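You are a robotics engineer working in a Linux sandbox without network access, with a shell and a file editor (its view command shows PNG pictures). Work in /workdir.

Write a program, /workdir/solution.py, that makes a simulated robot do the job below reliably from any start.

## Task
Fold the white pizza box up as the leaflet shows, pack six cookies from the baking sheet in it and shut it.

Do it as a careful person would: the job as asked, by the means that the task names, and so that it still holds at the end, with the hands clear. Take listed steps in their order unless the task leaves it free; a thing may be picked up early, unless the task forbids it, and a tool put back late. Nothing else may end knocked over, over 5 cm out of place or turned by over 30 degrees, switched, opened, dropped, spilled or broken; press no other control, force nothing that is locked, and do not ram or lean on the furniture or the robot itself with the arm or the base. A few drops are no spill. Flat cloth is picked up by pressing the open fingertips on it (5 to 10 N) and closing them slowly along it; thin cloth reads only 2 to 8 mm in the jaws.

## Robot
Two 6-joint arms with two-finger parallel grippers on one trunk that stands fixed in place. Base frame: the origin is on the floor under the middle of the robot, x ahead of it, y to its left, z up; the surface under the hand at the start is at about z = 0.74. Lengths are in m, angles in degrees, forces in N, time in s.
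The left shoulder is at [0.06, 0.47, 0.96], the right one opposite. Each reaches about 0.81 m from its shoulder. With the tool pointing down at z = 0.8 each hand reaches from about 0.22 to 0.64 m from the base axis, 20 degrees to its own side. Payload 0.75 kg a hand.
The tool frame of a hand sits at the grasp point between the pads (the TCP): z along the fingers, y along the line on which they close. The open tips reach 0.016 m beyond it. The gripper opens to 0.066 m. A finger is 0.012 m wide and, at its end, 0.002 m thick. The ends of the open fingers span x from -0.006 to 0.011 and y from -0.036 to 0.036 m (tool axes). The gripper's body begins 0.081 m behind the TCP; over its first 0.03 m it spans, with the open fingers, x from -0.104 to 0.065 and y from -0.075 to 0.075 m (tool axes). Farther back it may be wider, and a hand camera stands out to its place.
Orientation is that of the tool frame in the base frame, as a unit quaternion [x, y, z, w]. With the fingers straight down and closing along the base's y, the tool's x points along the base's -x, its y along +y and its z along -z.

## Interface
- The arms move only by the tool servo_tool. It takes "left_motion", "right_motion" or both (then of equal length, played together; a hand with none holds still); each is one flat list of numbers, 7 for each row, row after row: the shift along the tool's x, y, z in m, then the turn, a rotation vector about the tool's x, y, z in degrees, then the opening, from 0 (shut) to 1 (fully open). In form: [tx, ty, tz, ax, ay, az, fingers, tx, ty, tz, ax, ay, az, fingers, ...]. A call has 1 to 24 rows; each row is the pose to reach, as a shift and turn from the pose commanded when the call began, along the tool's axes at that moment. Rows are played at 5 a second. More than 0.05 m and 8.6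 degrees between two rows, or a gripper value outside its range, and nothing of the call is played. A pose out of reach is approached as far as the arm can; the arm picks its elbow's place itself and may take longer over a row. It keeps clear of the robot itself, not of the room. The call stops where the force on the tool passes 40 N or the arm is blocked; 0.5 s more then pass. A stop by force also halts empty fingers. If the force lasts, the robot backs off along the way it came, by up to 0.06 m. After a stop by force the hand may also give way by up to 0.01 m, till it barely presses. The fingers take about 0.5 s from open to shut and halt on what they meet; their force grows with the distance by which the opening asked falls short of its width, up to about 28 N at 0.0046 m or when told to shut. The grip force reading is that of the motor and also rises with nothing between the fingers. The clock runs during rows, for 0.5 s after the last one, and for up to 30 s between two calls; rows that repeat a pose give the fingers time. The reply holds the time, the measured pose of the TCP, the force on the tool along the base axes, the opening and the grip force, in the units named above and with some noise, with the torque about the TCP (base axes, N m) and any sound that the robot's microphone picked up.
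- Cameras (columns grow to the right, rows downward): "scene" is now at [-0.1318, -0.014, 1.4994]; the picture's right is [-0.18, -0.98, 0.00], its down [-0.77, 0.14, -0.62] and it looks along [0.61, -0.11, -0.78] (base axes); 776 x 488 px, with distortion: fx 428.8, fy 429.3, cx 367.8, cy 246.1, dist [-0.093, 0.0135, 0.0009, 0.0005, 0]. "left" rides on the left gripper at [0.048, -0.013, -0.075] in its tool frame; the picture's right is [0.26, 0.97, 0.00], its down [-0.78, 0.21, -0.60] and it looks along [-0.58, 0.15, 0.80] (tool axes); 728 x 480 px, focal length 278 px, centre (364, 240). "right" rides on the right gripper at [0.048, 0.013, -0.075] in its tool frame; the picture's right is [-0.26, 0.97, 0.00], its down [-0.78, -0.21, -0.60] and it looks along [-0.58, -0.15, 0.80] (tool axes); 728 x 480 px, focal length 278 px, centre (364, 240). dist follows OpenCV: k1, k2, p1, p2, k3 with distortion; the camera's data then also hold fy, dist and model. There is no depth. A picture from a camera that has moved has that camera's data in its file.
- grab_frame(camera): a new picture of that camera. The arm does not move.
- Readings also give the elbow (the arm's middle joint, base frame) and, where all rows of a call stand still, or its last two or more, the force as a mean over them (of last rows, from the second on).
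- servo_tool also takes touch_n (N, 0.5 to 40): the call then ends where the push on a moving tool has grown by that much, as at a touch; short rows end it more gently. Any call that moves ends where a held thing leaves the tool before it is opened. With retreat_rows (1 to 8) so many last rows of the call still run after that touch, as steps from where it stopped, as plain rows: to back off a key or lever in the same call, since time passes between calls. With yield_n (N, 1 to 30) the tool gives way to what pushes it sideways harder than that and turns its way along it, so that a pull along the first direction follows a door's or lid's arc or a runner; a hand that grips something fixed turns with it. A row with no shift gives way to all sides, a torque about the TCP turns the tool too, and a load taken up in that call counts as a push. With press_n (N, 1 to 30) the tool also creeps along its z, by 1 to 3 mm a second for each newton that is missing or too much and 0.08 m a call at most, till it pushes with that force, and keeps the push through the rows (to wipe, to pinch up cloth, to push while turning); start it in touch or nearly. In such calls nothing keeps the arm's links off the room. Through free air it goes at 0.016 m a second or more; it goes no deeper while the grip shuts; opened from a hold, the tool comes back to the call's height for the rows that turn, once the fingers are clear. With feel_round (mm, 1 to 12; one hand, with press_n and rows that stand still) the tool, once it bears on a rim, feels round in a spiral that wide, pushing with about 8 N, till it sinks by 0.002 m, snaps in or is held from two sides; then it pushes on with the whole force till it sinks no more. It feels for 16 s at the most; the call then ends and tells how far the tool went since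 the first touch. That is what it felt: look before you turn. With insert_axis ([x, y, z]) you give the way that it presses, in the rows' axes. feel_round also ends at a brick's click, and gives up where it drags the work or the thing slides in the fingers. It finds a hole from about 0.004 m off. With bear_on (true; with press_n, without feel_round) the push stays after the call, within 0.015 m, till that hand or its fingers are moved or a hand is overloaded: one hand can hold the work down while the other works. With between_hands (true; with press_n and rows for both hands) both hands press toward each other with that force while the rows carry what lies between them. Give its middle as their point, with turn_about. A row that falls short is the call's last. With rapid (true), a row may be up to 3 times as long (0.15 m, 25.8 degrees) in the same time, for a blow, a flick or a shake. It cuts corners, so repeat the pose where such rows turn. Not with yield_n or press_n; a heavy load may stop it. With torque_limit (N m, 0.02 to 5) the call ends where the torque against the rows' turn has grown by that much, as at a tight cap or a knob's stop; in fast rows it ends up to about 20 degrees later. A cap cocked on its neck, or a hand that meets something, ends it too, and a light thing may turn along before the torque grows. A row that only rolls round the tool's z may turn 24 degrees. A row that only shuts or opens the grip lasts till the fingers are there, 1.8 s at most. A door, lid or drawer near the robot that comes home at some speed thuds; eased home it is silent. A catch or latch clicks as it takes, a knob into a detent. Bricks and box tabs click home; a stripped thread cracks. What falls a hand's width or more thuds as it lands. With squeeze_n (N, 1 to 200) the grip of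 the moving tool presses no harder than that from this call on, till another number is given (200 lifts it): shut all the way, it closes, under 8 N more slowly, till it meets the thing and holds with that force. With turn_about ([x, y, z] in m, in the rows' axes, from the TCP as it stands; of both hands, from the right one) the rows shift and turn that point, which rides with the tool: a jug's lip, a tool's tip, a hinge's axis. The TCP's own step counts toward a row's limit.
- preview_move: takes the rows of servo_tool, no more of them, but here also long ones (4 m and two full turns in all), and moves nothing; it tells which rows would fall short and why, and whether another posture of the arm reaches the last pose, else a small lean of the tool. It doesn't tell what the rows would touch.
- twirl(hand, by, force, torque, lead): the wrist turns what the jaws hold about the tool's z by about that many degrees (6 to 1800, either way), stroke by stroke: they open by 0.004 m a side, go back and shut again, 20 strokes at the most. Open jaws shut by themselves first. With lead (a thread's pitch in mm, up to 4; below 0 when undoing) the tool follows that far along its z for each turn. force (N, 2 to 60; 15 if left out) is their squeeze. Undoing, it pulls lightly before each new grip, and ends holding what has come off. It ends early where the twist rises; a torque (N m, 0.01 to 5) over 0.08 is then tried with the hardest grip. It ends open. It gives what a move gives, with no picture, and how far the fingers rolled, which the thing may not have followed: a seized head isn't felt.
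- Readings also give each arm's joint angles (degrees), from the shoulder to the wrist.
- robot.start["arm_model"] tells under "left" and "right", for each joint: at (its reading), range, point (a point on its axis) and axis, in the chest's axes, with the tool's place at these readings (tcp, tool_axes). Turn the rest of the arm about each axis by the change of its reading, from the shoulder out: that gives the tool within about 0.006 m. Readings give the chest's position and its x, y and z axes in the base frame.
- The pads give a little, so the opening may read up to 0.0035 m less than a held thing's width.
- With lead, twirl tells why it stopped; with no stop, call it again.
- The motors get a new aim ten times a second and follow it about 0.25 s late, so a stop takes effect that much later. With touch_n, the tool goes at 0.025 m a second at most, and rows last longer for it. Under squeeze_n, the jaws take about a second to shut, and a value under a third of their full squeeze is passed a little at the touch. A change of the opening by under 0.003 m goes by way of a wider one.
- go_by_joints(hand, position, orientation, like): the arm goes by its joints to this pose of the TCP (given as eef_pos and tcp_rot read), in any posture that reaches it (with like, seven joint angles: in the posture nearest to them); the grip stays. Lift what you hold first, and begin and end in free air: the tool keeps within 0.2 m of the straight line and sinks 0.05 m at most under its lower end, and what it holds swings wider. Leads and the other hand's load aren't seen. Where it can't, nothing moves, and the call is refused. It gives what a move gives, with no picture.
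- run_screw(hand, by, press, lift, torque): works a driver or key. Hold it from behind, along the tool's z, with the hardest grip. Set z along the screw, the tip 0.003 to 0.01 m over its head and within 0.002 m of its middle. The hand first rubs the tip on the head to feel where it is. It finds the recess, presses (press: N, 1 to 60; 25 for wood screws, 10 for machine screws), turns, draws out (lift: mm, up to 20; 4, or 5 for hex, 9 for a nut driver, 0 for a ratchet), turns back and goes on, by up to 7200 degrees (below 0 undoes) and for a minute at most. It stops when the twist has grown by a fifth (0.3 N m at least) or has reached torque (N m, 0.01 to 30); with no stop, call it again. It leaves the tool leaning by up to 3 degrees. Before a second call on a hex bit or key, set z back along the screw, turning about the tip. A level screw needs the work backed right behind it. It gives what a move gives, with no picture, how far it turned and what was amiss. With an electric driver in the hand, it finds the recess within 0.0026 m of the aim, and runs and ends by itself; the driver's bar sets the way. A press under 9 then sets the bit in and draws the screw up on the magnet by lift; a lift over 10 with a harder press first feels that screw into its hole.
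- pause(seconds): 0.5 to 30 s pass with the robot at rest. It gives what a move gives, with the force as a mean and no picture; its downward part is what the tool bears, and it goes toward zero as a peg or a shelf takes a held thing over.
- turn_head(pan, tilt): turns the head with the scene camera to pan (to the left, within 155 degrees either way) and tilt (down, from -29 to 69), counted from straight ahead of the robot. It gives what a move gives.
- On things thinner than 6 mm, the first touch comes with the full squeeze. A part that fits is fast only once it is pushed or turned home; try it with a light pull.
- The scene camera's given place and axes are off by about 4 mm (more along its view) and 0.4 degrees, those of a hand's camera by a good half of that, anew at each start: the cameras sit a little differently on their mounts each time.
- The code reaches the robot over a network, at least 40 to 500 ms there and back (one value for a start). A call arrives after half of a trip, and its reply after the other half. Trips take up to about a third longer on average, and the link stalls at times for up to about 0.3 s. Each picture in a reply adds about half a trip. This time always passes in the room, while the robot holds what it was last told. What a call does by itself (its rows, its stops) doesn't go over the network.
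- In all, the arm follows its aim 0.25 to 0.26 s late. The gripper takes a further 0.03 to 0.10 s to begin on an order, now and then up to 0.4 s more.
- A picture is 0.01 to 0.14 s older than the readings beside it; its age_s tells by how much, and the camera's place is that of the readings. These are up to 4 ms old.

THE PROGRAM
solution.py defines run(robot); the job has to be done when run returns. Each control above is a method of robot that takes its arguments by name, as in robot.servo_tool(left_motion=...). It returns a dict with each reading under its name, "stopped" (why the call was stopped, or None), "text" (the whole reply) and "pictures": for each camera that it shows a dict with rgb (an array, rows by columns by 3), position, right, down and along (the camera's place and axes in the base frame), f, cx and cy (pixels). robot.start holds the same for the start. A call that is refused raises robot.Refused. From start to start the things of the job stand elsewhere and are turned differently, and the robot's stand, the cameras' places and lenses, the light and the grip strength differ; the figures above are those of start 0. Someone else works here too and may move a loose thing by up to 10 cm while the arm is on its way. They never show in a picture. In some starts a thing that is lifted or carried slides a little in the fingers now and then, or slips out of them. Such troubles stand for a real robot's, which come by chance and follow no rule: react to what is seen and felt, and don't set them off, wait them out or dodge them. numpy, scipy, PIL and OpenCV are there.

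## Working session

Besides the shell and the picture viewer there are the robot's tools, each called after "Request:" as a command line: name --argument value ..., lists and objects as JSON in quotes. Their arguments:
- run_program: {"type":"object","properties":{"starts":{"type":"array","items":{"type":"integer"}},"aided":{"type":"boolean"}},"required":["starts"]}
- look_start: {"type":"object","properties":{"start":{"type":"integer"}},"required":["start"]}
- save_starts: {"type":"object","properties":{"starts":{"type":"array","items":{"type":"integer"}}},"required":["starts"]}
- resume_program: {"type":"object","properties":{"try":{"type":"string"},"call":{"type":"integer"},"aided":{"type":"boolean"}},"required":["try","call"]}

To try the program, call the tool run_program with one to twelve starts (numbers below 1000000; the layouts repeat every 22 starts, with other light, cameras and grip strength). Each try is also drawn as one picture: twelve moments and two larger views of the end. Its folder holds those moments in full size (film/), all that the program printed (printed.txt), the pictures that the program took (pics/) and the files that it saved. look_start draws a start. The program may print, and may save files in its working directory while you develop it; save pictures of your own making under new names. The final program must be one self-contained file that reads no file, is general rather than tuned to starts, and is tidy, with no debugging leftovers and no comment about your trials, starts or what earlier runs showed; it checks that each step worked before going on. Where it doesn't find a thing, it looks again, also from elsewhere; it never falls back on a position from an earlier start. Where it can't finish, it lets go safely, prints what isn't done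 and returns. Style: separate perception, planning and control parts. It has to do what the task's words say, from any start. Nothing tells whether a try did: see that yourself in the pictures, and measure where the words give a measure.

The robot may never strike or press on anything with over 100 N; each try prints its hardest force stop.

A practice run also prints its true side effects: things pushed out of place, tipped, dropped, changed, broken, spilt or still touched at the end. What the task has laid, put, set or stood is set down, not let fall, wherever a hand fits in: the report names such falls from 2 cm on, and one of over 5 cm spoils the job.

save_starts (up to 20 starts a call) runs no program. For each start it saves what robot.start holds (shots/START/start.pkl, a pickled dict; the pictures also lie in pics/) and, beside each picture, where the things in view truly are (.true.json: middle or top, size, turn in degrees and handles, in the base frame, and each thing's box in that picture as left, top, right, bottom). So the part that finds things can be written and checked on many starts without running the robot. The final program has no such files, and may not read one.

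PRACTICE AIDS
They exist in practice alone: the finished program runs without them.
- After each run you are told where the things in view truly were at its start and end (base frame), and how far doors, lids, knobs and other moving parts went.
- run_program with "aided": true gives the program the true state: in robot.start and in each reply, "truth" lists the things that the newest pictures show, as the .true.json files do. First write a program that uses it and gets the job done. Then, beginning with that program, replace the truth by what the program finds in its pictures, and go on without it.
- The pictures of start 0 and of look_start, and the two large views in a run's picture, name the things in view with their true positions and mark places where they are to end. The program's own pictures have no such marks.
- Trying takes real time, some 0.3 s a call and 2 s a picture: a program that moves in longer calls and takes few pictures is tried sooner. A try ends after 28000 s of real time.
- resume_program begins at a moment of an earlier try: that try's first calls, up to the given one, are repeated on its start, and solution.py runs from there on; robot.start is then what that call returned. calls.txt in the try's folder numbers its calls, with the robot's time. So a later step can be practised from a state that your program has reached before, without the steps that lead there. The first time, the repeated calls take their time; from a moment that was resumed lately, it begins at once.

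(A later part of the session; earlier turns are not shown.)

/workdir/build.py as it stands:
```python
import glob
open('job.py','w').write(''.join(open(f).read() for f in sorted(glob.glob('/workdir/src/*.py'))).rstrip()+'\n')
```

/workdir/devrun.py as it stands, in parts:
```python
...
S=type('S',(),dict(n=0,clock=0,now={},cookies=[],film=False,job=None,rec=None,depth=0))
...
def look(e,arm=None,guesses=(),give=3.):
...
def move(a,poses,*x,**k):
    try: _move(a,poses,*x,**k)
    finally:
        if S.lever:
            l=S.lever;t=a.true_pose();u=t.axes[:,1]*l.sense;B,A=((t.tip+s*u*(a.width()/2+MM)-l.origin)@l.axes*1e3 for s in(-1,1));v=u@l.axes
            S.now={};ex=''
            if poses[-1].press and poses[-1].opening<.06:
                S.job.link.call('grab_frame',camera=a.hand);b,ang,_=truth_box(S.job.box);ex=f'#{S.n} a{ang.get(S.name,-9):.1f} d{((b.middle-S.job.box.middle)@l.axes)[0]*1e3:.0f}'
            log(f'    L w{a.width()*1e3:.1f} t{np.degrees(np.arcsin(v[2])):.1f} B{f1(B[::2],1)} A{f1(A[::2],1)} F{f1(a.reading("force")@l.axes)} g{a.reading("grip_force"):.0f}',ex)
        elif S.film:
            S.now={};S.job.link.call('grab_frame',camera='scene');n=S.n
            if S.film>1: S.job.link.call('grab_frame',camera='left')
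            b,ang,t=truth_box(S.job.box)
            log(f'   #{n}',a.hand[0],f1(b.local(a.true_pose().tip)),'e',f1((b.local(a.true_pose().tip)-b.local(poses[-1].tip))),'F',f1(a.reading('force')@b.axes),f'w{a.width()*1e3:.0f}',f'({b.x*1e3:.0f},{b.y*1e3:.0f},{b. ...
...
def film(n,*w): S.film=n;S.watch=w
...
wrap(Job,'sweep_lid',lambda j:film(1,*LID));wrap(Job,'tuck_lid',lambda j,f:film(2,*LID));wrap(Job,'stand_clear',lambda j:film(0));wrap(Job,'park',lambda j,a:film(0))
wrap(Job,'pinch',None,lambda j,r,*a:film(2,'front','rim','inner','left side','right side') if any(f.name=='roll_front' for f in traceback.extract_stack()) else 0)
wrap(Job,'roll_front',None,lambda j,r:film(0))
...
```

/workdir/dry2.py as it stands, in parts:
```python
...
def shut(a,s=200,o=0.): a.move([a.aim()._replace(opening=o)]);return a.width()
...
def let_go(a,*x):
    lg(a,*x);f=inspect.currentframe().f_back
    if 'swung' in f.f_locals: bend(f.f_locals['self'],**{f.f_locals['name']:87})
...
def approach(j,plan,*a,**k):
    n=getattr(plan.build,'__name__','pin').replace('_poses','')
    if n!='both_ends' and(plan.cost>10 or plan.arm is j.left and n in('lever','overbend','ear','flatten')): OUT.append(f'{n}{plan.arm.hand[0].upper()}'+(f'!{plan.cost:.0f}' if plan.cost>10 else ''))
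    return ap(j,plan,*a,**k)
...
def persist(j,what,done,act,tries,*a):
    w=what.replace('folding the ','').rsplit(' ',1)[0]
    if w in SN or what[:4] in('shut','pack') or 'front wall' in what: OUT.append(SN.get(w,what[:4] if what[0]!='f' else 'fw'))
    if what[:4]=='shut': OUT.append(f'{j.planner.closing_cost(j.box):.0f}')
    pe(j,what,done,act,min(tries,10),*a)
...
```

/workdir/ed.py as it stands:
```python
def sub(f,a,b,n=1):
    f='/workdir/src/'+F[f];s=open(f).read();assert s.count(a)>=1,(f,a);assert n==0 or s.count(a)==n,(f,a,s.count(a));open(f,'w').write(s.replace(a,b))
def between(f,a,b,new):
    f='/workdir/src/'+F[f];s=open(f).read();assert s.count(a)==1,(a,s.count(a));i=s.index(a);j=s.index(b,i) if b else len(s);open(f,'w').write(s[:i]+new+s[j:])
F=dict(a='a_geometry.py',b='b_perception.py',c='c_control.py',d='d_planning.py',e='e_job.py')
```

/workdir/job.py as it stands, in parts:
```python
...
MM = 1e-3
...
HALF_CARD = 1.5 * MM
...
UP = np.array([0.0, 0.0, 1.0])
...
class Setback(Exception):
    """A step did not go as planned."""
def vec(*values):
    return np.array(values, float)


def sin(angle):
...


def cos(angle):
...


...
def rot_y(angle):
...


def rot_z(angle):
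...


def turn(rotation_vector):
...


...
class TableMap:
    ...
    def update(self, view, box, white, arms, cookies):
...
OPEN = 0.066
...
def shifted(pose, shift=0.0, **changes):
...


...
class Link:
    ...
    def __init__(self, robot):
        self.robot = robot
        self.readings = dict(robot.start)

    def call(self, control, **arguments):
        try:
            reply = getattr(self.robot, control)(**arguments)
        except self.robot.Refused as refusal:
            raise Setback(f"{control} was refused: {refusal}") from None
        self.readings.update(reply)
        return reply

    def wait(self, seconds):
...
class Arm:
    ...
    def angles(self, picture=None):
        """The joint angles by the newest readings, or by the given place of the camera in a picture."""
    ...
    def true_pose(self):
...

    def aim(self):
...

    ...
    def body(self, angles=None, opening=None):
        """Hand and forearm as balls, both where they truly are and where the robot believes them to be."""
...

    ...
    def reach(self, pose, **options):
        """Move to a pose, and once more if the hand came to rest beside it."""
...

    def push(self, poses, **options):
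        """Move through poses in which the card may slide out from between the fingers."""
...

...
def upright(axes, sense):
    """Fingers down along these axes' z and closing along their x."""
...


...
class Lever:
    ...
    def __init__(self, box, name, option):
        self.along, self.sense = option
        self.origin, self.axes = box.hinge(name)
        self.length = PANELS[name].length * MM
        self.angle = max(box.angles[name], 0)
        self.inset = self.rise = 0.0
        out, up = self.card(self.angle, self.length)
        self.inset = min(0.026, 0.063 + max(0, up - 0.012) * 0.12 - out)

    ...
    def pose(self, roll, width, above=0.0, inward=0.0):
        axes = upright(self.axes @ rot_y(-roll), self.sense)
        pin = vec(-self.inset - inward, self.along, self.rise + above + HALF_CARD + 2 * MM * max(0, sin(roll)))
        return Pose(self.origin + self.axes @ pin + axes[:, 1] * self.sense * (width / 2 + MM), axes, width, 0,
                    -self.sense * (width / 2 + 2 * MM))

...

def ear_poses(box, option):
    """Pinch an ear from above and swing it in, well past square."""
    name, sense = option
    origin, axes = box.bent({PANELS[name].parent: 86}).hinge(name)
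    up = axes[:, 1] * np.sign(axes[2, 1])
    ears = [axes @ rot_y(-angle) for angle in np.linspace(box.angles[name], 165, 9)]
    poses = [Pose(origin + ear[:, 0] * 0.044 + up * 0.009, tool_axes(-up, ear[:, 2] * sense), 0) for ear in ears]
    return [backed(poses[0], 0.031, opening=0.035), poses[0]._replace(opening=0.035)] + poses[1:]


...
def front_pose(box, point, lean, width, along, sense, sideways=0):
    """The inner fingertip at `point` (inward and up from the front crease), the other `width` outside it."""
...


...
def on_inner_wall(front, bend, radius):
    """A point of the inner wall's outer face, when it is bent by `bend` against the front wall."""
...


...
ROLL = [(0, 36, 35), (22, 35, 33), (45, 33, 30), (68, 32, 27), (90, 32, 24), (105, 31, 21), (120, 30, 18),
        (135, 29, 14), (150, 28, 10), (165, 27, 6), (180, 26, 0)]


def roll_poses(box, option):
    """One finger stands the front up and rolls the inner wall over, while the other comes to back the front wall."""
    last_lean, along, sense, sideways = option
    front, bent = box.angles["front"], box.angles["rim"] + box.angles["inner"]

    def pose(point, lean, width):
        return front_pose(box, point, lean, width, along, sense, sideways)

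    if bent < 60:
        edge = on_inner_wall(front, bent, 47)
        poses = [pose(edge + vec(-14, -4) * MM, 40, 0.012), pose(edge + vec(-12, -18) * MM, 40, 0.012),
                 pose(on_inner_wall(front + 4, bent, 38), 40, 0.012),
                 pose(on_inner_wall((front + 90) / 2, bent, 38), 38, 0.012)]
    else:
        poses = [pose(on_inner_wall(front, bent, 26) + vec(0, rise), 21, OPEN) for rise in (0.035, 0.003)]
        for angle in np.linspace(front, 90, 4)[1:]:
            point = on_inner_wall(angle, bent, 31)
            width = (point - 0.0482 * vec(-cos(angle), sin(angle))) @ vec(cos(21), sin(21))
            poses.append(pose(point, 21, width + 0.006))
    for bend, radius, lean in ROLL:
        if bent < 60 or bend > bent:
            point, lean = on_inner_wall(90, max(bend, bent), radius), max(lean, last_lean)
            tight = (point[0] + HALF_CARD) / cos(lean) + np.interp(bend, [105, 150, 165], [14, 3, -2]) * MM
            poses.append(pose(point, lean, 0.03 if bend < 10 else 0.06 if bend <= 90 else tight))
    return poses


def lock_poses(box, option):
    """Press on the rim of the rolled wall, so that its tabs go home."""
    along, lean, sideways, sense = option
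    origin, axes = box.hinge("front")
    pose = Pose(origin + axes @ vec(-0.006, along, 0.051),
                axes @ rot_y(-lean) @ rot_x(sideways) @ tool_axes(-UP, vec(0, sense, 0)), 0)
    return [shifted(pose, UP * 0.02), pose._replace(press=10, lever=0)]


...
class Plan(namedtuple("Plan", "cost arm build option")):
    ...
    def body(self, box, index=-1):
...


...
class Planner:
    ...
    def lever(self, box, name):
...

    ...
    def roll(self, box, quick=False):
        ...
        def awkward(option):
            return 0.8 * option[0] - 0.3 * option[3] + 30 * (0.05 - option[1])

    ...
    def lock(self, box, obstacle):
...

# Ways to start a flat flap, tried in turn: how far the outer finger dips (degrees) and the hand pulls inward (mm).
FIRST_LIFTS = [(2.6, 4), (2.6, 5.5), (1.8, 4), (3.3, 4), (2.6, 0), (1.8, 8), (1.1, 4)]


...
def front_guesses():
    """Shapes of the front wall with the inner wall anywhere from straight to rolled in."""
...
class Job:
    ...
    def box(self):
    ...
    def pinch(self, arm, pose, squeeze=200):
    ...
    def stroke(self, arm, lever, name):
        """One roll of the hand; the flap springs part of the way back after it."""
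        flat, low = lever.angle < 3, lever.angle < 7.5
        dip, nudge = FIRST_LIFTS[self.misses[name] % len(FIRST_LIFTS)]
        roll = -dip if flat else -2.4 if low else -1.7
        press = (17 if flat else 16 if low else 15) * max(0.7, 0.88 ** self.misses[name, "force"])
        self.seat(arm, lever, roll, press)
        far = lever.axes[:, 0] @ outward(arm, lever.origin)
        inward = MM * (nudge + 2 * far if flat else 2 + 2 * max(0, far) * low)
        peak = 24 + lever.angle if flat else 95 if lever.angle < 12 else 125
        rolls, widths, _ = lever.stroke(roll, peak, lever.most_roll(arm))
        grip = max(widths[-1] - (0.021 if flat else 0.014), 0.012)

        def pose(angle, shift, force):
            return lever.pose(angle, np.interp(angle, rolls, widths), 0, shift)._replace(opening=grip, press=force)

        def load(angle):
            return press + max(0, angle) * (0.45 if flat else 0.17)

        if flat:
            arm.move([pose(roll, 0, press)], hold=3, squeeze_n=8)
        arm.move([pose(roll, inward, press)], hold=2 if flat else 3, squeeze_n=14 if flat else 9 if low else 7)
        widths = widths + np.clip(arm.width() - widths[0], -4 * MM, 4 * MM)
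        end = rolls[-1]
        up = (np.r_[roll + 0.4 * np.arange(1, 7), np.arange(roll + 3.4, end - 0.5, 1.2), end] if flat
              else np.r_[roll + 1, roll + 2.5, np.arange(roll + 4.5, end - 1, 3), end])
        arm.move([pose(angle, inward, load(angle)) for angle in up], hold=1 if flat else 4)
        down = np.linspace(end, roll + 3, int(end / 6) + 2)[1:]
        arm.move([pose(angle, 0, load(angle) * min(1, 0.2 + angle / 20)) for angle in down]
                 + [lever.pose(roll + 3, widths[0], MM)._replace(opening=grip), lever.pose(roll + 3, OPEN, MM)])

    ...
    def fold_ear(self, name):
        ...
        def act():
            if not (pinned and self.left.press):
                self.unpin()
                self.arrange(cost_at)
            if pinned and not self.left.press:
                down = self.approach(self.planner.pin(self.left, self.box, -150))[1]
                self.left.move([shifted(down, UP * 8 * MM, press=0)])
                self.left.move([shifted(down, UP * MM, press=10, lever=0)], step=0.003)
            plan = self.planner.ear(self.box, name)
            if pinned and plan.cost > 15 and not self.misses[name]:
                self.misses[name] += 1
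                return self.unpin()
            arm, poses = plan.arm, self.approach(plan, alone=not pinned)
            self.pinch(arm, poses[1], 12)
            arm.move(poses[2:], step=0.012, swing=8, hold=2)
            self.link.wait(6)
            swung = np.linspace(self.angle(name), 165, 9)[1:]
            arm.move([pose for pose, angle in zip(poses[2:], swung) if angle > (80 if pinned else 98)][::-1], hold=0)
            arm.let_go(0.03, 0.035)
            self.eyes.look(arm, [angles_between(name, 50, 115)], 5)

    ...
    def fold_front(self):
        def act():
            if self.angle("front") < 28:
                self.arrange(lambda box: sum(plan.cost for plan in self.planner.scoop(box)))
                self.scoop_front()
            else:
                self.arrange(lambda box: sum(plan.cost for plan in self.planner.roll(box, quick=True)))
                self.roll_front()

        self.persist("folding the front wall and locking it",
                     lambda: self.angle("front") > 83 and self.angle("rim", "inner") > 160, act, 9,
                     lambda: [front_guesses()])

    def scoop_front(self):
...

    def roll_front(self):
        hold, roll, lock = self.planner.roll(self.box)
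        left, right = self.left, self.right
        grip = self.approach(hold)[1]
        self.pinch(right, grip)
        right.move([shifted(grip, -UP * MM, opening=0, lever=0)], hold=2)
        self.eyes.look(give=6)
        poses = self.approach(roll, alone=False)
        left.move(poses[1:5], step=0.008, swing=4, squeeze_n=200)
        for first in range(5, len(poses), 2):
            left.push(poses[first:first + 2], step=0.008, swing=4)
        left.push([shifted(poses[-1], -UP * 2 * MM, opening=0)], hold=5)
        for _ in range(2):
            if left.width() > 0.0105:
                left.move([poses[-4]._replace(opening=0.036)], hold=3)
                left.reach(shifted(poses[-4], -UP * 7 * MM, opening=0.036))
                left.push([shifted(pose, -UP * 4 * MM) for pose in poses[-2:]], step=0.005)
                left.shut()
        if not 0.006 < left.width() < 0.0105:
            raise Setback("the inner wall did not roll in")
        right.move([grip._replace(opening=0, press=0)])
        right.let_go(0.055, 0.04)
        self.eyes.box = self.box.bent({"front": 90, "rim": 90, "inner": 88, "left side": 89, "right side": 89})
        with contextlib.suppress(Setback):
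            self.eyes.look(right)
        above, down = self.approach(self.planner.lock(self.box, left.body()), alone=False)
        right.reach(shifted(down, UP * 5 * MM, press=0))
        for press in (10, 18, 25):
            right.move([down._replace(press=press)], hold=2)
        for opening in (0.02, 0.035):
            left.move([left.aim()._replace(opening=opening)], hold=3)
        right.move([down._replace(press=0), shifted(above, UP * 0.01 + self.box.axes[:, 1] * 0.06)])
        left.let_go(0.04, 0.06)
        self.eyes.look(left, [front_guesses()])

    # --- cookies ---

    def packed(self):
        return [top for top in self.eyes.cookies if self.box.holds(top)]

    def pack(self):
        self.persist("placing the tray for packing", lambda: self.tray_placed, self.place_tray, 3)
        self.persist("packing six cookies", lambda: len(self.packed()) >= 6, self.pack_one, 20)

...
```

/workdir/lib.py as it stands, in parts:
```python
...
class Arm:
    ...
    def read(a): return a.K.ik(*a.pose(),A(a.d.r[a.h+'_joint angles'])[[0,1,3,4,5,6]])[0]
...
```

```bash
cd /workdir && cp -r src /tmp/src_059 && python3 - <<'E'
from ed import *
# first lift
sub('e','''# Ways to start a flat flap, tried in turn: how far the outer finger dips (degrees) and the hand pulls inward (mm).
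FIRST_LIFTS = [(2.6, 4), (2.6, 5.5), (1.8, 4), (3.3, 4), (2.6, 0), (1.8, 8), (1.1, 4)]
''','''# A flat flap follows the finger only if that reaches the table and lies flat on its edge.
# These dips and twists of the hand are tried in turn.
FIRST_LIFTS = [(3.6, 0), (3.6, 1.3), (3.6, -1.3), (4.3, 0), (2.9, 0), (3.6, 2.6), (3.6, -2.6)]
''')
sub('e','''        dip, nudge = FIRST_LIFTS[self.misses[name] % len(FIRST_LIFTS)]
''','''        dip, lever.twist = FIRST_LIFTS[self.misses[name] % len(FIRST_LIFTS)] if flat else (0, 0)
''')
sub('e','(nudge + 2 * far if flat','(4 + 2 * far if flat')
sub('e','peak = 24 + lever.angle if flat','peak = 26 + lever.angle if flat')
sub('e','''        widths = widths + np.clip(arm.width() - widths[0], -4 * MM, 4 * MM)
''','''        slid = np.clip(widths[0] - arm.width(), -4 * MM, (12 if flat else 4) * MM)
        widths, inward = widths - slid, inward - max(0, slid - 4 * MM) / 2
''')
sub('d','self.inset = self.rise = 0.0','self.inset = self.rise = self.twist = 0.0')
sub('d','axes = upright(self.axes @ rot_y(-roll), self.sense)','axes = upright(self.axes @ rot_y(-roll) @ rot_z(self.twist), self.sense)')
# ears
sub('d','''    ears = [axes @ rot_y(-angle) for angle in np.linspace(box.angles[name], 165, 9)]
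''','''    ears = [axes @ rot_y(-angle) for angle in ear_angles(box, name)]
''')
sub('d','''def ear_poses(box, option):
    """Pinch an ear from above and swing it in, well past square."""
''','''def ear_angles(box, name):
    """An ear swings well past square; a front ear has to spring back far enough to lie against the front wall."""
    return np.linspace(box.angles[name], 165 if "back" in name else 151, 9)


def ear_poses(box, option):
    """Pinch an ear from above and swing it in."""
''')
sub('e','''            swung = np.linspace(self.angle(name), 165, 9)[1:]
            arm.move([pose for pose, angle in zip(poses[2:], swung) if angle > (80 if pinned else 98)][::-1], hold=0)
''','''            swung = ear_angles(self.box, name)[1:]
            arm.move([pose for pose, angle in zip(poses[2:], swung) if angle > 80][::-1], hold=0)
''')
# roll
between('d','def roll_poses','def lock_poses','''def roll_poses(box, option):
    """One finger stands the front up and rolls the inner wall over, while the other comes to back the front wall.

    The last four poses take the wall low down, where the fingers can slide its tabs over the bottom to their slots.
    """
    last_lean, along, sense, sideways = option
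    front, bent = box.angles["front"], box.angles["rim"] + box.angles["inner"]

    def pose(point, lean, width):
        return front_pose(box, point, lean, width, along, sense, sideways)

    squeeze = [pose(vec(x, z) * MM, last_lean - 2, width * MM)
               for x, z, width in ((30, 20, 30), (30, 9, 30), (16, 9, 14), (8, 10, 6))]
    if bent > 150 and front > 80:
        return [pose(vec(0.035, 0.075), last_lean, 0.05), pose(vec(0.035, 0.02), last_lean, 0.05)] + squeeze
    if bent < 60:
        edge = on_inner_wall(front, bent, 47)
        poses = [pose(edge + vec(-14, -4) * MM, 40, 0.012), pose(edge + vec(-12, -18) * MM, 40, 0.012),
                 pose(on_inner_wall(front + 4, bent, 38), 40, 0.012),
                 pose(on_inner_wall((front + 90) / 2, bent, 38), 38, 0.012)]
    else:
        poses = [pose(on_inner_wall(front, bent, 26) + vec(0, rise), 21, OPEN) for rise in (0.035, 0.003)]
        for angle in np.linspace(front, 90, 4)[1:]:
            point = on_inner_wall(angle, bent, 31)
            width = (point - 0.0482 * vec(-cos(angle), sin(angle))) @ vec(cos(21), sin(21))
            poses.append(pose(point, 21, width + 0.006))
    for bend, radius, lean in ROLL:
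        if bent < 60 or bend > bent:
            point, lean = on_inner_wall(90, max(bend, bent), radius), max(lean, last_lean)
            tight = (point[0] + HALF_CARD) / cos(lean) + np.interp(bend, [105, 150], [14, 3]) * MM
            poses.append(pose(point, lean, 0.03 if bend < 10 else 0.06 if bend <= 90 else tight))
    return poses + squeeze


''')
sub('d',''' (135, 29, 14), (150, 28, 10), (165, 27, 6), (180, 26, 0)]''',''' (135, 29, 13), (150, 28, 7)]''')
sub('d','return 0.8 * option[0] - 0.3 * option[3]','return 2.5 * option[0] - 0.3 * option[3]')
sub('c','''        self.readings = dict(robot.start)
''','''        self.readings = dict(robot.start)
        self.clicks = 0
''')
sub('c','''        self.readings.update(reply)
''','''        self.readings.update(reply)
        self.clicks += reply["text"].count("click")
''')
sub('e','''        self.persist("folding the front wall and locking it",
                     lambda: self.angle("front") > 83 and self.angle("rim", "inner") > 160, act, 9,
                     lambda: [front_guesses()])
''','''        def locked():
            return self.link.clicks and self.angle("front") > 83 and self.angle("rim", "inner") > 160

        self.persist("folding the front wall and locking it", locked, act, 9, lambda: [front_guesses()])
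''')
between('e','    def roll_front','    # --- cookies','''    def roll_front(self):
        hold, roll, _ = self.planner.roll(self.box)
        left, right = self.left, self.right
        grip = self.approach(hold)[1]
        self.pinch(right, grip)
        right.move([shifted(grip, -UP * MM, opening=0, lever=0)], hold=2)
        self.eyes.look(give=6)
        poses = self.approach(roll, alone=False)
        way, self.link.clicks = poses[:-4], 0
        left.move(way[1:5], step=0.008, swing=4, squeeze_n=200)
        for first in range(5, len(way), 2):
            left.push(way[first:first + 2], step=0.008, swing=4)
        self.squeeze_front(poses[-4:])
        right.move([grip._replace(opening=0, press=0)])
        right.let_go(0.055, 0.04)
        self.eyes.box = self.box.bent({"front": 90, "rim": 90, "inner": 88, "left side": 89, "right side": 89})
        for attempt in range(4):
            with contextlib.suppress(Setback):
                self.eyes.look(right)
            if attempt:
                self.squeeze_front(roll.poses(self.box)[-4:])
            self.press_front_home()
            if self.link.clicks:
                break
        left.let_go(0.04, 0.06)
        self.eyes.look(left, [front_guesses()])

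    def squeeze_front(self, poses):
        """Shut the rolled wall between the left hand's fingers, and keep it so with a light grip."""
        for attempt in range(4):
            self.left.push(poses[:2] if attempt == 0 else poses[1:2], step=0.005, swing=4, hold=2, squeeze_n=200)
            self.left.reach(poses[1])
            self.left.push(poses[2:], step=0.004)
            if 0.006 < self.left.shut() < 0.0105:
                self.left.move([self.left.aim()], hold=2, squeeze_n=9)
                return
        raise Setback("the inner wall did not roll in")

    def press_front_home(self):
        """Press on the rim while the other hand's grip eases, until the tabs click into their slots."""
        left, right = self.left, self.right
        with contextlib.suppress(Setback):
            above, down = self.approach(self.planner.lock(self.box, left.body()), alone=False)
            right.reach(shifted(down, UP * 5 * MM, press=0))
            for press, squeeze in ((10, 9), (18, 9), (25, 9), (25, 5), (29, 3)):
                left.move([left.aim()], squeeze_n=squeeze)
                right.move([down._replace(press=press)], hold=2)
                if self.link.clicks or right.true_pose().tip[2] < down.tip[2] - 5 * MM:
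                    break
            if self.link.clicks:
                left.move([left.aim()._replace(opening=0.03)], hold=3)
        here = right.aim()
        right.move([shifted(here, UP * 3 * MM, press=0), shifted(here, UP * 0.035 + self.box.axes[:, 1] * 0.06)])

''')
E
python3 build.py; : > variant.py; python3 - <<'E'
s=open('/workdir/devrun.py').read()
s=s.replace("film(2,'front','rim','inner','left side','right side')","film(2,'front','rim','inner','left side','right side','right front ear','left front ear')")
s=s.replace("            if poses[-1].press and poses[-1].opening<.06:","            if 0:")
s=s.replace("        if S.lever:\n","        if not poses: pass\n        elif S.lever:\n")
open('/workdir/devrun.py','w').write(s)
E
cp devrun.py solution.py; cat dry2.py | head -50; (python3 dry2.py 10 9 | tail -3) & python3 dry2.py 12 8 | tail -3; wait
```

```text
import sys,inspect;sys.path.insert(0,'/workdir')
from pt import *
import job
SN={v:k for k,v in SH.items()};OUT=[]
def move(a,poses,step=.03,swing=7,hold=1,**k):
    r=a.rows_for(poses,step,swing);x=r[-1];a.parked=False;a.commanded=x[:2];a.opening,a.aimed,a.drift,a.press,a.lever=x[2:];T[0]+=.2*(len(r)+hold)+.9
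T=[0];rd=Arm.angles
Arm.move=move;Arm.angles=lambda a:a.aimed if hasattr(a,'aimed') else rd(a);Arm.width=lambda a:.066 if not hasattr(a,'opening') else .049 if a.opening>.03 else .008 if inspect.currentframe().f_back.f_code.co_name=='roll_front' else .002
def shut(a,s=200,o=0.): a.move([a.aim()._replace(opening=o)]);return a.width()
Arm.shut=shut;Link.call=lambda *a,**k:0;Eyes.hand_view=lambda *a:[None];Eyes.cookies_near=lambda e,v,top,s:[top];Eyes.count_cookies=lambda *a:0
Eyes.look=lambda e,*a,**k:Sighting(e.box,[None,None],{},1);Eyes.sight=lambda e,arm:e.calibrations[arm].sights.append(0);Calibration.tap=lambda c,h:c.taps.append(0)
def after(name,fx):
    f=getattr(Job,name)
    def g(j,*a): r=f(j,*a);fx(j,*a);return r
    setattr(Job,name,g)
def bend(j,**k): j.eyes.box=j.box.bent({SH.get(n,n):v for n,v in k.items()})
after('stroke',lambda j,arm,l,n:bend(j,**{n:6 if l.angle<3 else 26 if l.angle<12 else .6*(l.stroke(-1.7,125,l.most_roll(arm))[2][-1]-14)}))
after('overbend',lambda j,p,n:bend(j,**{n:.6*p.option[2]}));after('flatten',lambda j,n:bend(j,**{n:95}));after('scoop_front',lambda j:bend(j,fw=43))
lg=Arm.let_go
def let_go(a,*x):
    lg(a,*x);f=inspect.currentframe().f_back
    if 'swung' in f.f_locals: bend(f.f_locals['self'],**{f.f_locals['name']:87})
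Arm.let_go=let_go
def mc(j,take,top,put,slot): j.eyes.cookies=[c for c in j.eyes.cookies if c is not top]+[j.box.at(*slot)];OUT.append(f'c{take.arm.hand[0]}{take.option[0]}/{put.option[0]}'+(f'!{take.cost:.0f}/{put.cost:.0f}' if max(take.cost,put.cost)>10 else ''))
after('move_cookie',mc)
ap=Job.approach
def approach(j,plan,*a,**k):
    n=getattr(plan.build,'__name__','pin').replace('_poses','')
    if n!='both_ends' and(plan.cost>10 or plan.arm is j.left and n in('lever','overbend','ear','flatten')): OUT.append(f'{n}{plan.arm.hand[0].upper()}'+(f'!{plan.cost:.0f}' if plan.cost>10 else ''))
    return ap(j,plan,*a,**k)
Job.approach=approach
ar=Job.arrange
def arrange(j,c):
    b=j.box;ar(j,c)
    if j.box is not b:
        OUT.append(f'({j.box.x*1e3:.0f},{j.box.y*1e3:.0f},{j.box.yaw:.0f})')
    if j.planner.crowding(j.box)>8: OUT.append(f'crowd!{j.planner.crowding(j.box):.0f}')
Job.arrange=arrange
pe=Job.persist
def persist(j,what,done,act,tries,*a):
    w=what.replace('folding the ','').rsplit(' ',1)[0]
    if w in SN or what[:4] in('shut','pack') or 'front wall' in what: OUT.append(SN.get(w,what[:4] if what[0]!='f' else 'fw'))
    if what[:4]=='shut': OUT.append(f'{j.planner.closing_cost(j.box):.0f}')
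    pe(j,what,done,act,min(tries,10),*a)
Job.persist=persist
job.print=lambda s:OUT.append('['+s[-32:]+']') if s[:4]!='Done' and '['+s[-32:]+']' not in OUT[-3:] else 0
tk=Job.tuck_lid
def tuck(j,f): p=j.planner.tuck(j.box,j.right.body());b=j.planner.backstop(j.box,p.body(j.box,3));OUT.append(f'tuck{p.option}c{p.cost:.0f} bs{b.option}c{b.cost:.0f}'.replace(', ',','));tk(j,f)
Job.tuck_lid=tuck
rf=Job.roll_front
12 15s/962s (399,-96,182) rs (430,-96,182) ls (355,-126,180) lbe rbe earR!11 lfe (325,-171,180) rfe (370,-171,180) fw (340,-141,180) roll(0,0.05,1,0)c2/1/1 [: the inner wall did not roll in] roll(0,0.05,1,0)c2/1/1 roll(0,0.05,1,0)c2/1/1 roll(0,0.05,1,0)c2/1/1 [: the inner wall did not roll in] roll(0,0.05,1,0)c2/1/1 roll(0,0.05,1,0)c2/1/1 roll(0,0.05,1,0)c2/1/1 [: the inner wall did not roll in] roll(0,0.05,1,0)c2/1/1 [g the front wall and locking it.]
8 69s/955s (379,-275,168) ls rs (430,-275,180) lbe rbe lfe rfe fw (385,-290,180) (370,-185,180) roll(4,0.02,-1,-30)c2/34/1 rollL!34 [: the inner wall did not roll in] (340,-185,170) roll(0,0.05,1,-15)c2/9/1 roll(0,0.05,1,-15)c2/9/1 [: the inner wall did not roll in] roll(0,0.05,1,-15)c2/9/1 roll(0,0.05,1,-15)c2/9/1 roll(0,0.05,1,-15)c2/9/1 [: the inner wall did not roll in] roll(0,0.05,1,-15)c2/9/1 roll(0,0.05,1,-15)c2/9/1 [g the front wall and locking it.]
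10 33s/944s (413,-247,149) ls rs lbe rbe (415,-247,180) lfe rfe fw (355,-142,180) roll(0,0.05,1,0)c2/1/1 [: the inner wall did not roll in] roll(0,0.05,1,0)c2/1/1 roll(0,0.05,1,0)c2/1/1 roll(0,0.05,1,0)c2/1/1 [: the inner wall did not roll in] roll(0,0.05,1,0)c2/1/1 roll(0,0.05,1,0)c2/1/1 roll(0,0.05,1,0)c2/1/1 [: the inner wall did not roll in] roll(0,0.05,1,0)c2/1/1 [g the front wall and locking it.]
9 183s/526s (368,-261,191) ls rs (430,-261,180) lbe rbe lfe (415,-276,180) rfe fw (400,-276,190) roll(0,0.02,-1,-15)c1/108/2 rollL!108 [all and locking it: out of reach] roll(0,0.02,-1,-15)c1/108/2 rollL!108 roll(0,0.02,-1,-15)c1/108/2 rollL!108 [all and locking it: out of reach] roll(0,0.02,-1,-15)c1/108/2 rollL!108 roll(0,0.02,-1,-15)c1/108/2 rollL!108 [all and locking it: out of reach] roll(0,0.02,-1,-15)c1/108/2 rollL!108 roll(0,0.02,-1,-15)c1/108/2 rollL!108 [all and locking it: out of reach] roll(0,0.02,-1,-15)c1/108/2 rollL!108 [g the front wall and locking it.]
```

```bash
cd /workdir && ls && wc -l src/*.py && cat dry2.py
```

```text
__pycache__
build.py
dev.py
dev2.py
dev3.py
devrun.py
dry.py
dry2.py
ed.py
exp1.py
job.py
lay.py
lg
lg2
lib.py
log.txt
main_dev.py
mon.py
mon2.py
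pics
pt.py
rect.py
runs
shots
skills.py
solution.py
src
start0
t1.py
t10.py
t11.py
t12.py
t13.py
t2.py
t20.py
t21.py
t22.py
t23.py
t24.py
t25.py
t26.py
t27.py
t28.py
t3.py
t30.py
t31.py
t32.py
t33.py
t34.py
t4.py
t5.py
t6.py
t7.py
t8.py
t9.py
v
variant.py
vis.py
   188 src/a_geometry.py
   567 src/b_perception.py
   318 src/c_control.py
   528 src/d_planning.py
   585 src/e_job.py
  2186 total
import sys,inspect;sys.path.insert(0,'/workdir')
from pt import *
import job
SN={v:k for k,v in SH.items()};OUT=[]
def move(a,poses,step=.03,swing=7,hold=1,**k):
    r=a.rows_for(poses,step,swing);x=r[-1];a.parked=False;a.commanded=x[:2];a.opening,a.aimed,a.drift,a.press,a.lever=x[2:];T[0]+=.2*(len(r)+hold)+.9
T=[0];rd=Arm.angles
Arm.move=move;Arm.angles=lambda a:a.aimed if hasattr(a,'aimed') else rd(a);Arm.width=lambda a:.066 if not hasattr(a,'opening') else .049 if a.opening>.03 else .008 if inspect.currentframe().f_back.f_code.co_name=='roll_front' else .002
def shut(a,s=200,o=0.): a.move([a.aim()._replace(opening=o)]);return a.width()
Arm.shut=shut;Link.call=lambda *a,**k:0;Eyes.hand_view=lambda *a:[None];Eyes.cookies_near=lambda e,v,top,s:[top];Eyes.count_cookies=lambda *a:0
Eyes.look=lambda e,*a,**k:Sighting(e.box,[None,None],{},1);Eyes.sight=lambda e,arm:e.calibrations[arm].sights.append(0);Calibration.tap=lambda c,h:c.taps.append(0)
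def after(name,fx):
    f=getattr(Job,name)
    def g(j,*a): r=f(j,*a);fx(j,*a);return r
    setattr(Job,name,g)
def bend(j,**k): j.eyes.box=j.box.bent({SH.get(n,n):v for n,v in k.items()})
after('stroke',lambda j,arm,l,n:bend(j,**{n:6 if l.angle<3 else 26 if l.angle<12 else .6*(l.stroke(-1.7,125,l.most_roll(arm))[2][-1]-14)}))
after('overbend',lambda j,p,n:bend(j,**{n:.6*p.option[2]}));after('flatten',lambda j,n:bend(j,**{n:95}));after('scoop_front',lambda j:bend(j,fw=43))
lg=Arm.let_go
def let_go(a,*x):
    lg(a,*x);f=inspect.currentframe().f_back
    if 'swung' in f.f_locals: bend(f.f_locals['self'],**{f.f_locals['name']:87})
Arm.let_go=let_go
def mc(j,take,top,put,slot): j.eyes.cookies=[c for c in j.eyes.cookies if c is not top]+[j.box.at(*slot)];OUT.append(f'c{take.arm.hand[0]}{take.option[0]}/{put.option[0]}'+(f'!{take.cost:.0f}/{put.cost:.0f}' if max(take.cost,put.cost)>10 else ''))
after('move_cookie',mc)
ap=Job.approach
def approach(j,plan,*a,**k):
    n=getattr(plan.build,'__name__','pin').replace('_poses','')
    if n!='both_ends' and(plan.cost>10 or plan.arm is j.left and n in('lever','overbend','ear','flatten')): OUT.append(f'{n}{plan.arm.hand[0].upper()}'+(f'!{plan.cost:.0f}' if plan.cost>10 else ''))
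    return ap(j,plan,*a,**k)
Job.approach=approach
ar=Job.arrange
def arrange(j,c):
    b=j.box;ar(j,c)
    if j.box is not b:
        OUT.append(f'({j.box.x*1e3:.0f},{j.box.y*1e3:.0f},{j.box.yaw:.0f})')
    if j.planner.crowding(j.box)>8: OUT.append(f'crowd!{j.planner.crowding(j.box):.0f}')
Job.arrange=arrange
pe=Job.persist
def persist(j,what,done,act,tries,*a):
    w=what.replace('folding the ','').rsplit(' ',1)[0]
    if w in SN or what[:4] in('shut','pack') or 'front wall' in what: OUT.append(SN.get(w,what[:4] if what[0]!='f' else 'fw'))
    if what[:4]=='shut': OUT.append(f'{j.planner.closing_cost(j.box):.0f}')
    pe(j,what,done,act,min(tries,10),*a)
Job.persist=persist
job.print=lambda s:OUT.append('['+s[-32:]+']') if s[:4]!='Done' and '['+s[-32:]+']' not in OUT[-3:] else 0
tk=Job.tuck_lid
def tuck(j,f): p=j.planner.tuck(j.box,j.right.body());b=j.planner.backstop(j.box,p.body(j.box,3));OUT.append(f'tuck{p.option}c{p.cost:.0f} bs{b.option}c{b.cost:.0f}'.replace(', ',','));tk(j,f)
Job.tuck_lid=tuck
rf=Job.roll_front
def roll(j): h,r,l=j.planner.roll(j.box);OUT.append(f'roll{r.option}c{h.cost:.0f}/{r.cost:.0f}/{l.cost:.0f}'.replace(', ',','));rf(j)
Job.roll_front=roll
def go(n):
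    st=pickle.load(open(f'/workdir/shots/{n}/start.pkl','rb'));TT=[t for cam in('scene','left','right') for t in json.load(open(f'/workdir/shots/{n}/pics/000_{cam}.true.json'))['things']];B=[t for t in TT if t['name']=='white pizza box'][0]
    st['left_force']=st['right_force']=[0,0,20]
    def find(e):
        c=st['pictures']['scene'];v=View(c,*nominal(c),(.004,.4));e.box=Box(*B['centre'][:2],B['yaw']%360);fit_box([v],e.box,{},vec(12,8,5,3,2,1,1)*MM,play=(1e-4,1e-4,.1));e.white=card_colour(v,e.box)
        e.cookies=[d.top for d in e.discs_on_table(v) if d.on_white>.12];e.table.update(v,e.box,e.white,np.zeros((0,4)),e.cookies);OUT.append(f'({e.box.x*1e3:.0f},{e.box.y*1e3:.0f},{e.box.yaw:.0f})');return True
    Eyes.find_blank=find
    class Rb: start=st
    OUT.clear();T[0]=0;t0=time.time();job.run(Rb);print(n,f'{time.time()-t0:.0f}s/{T[0]:.0f}s',' '.join(OUT),flush=True)
if __name__=='__main__':
    for n in sys.argv[1:]: go(n)
```

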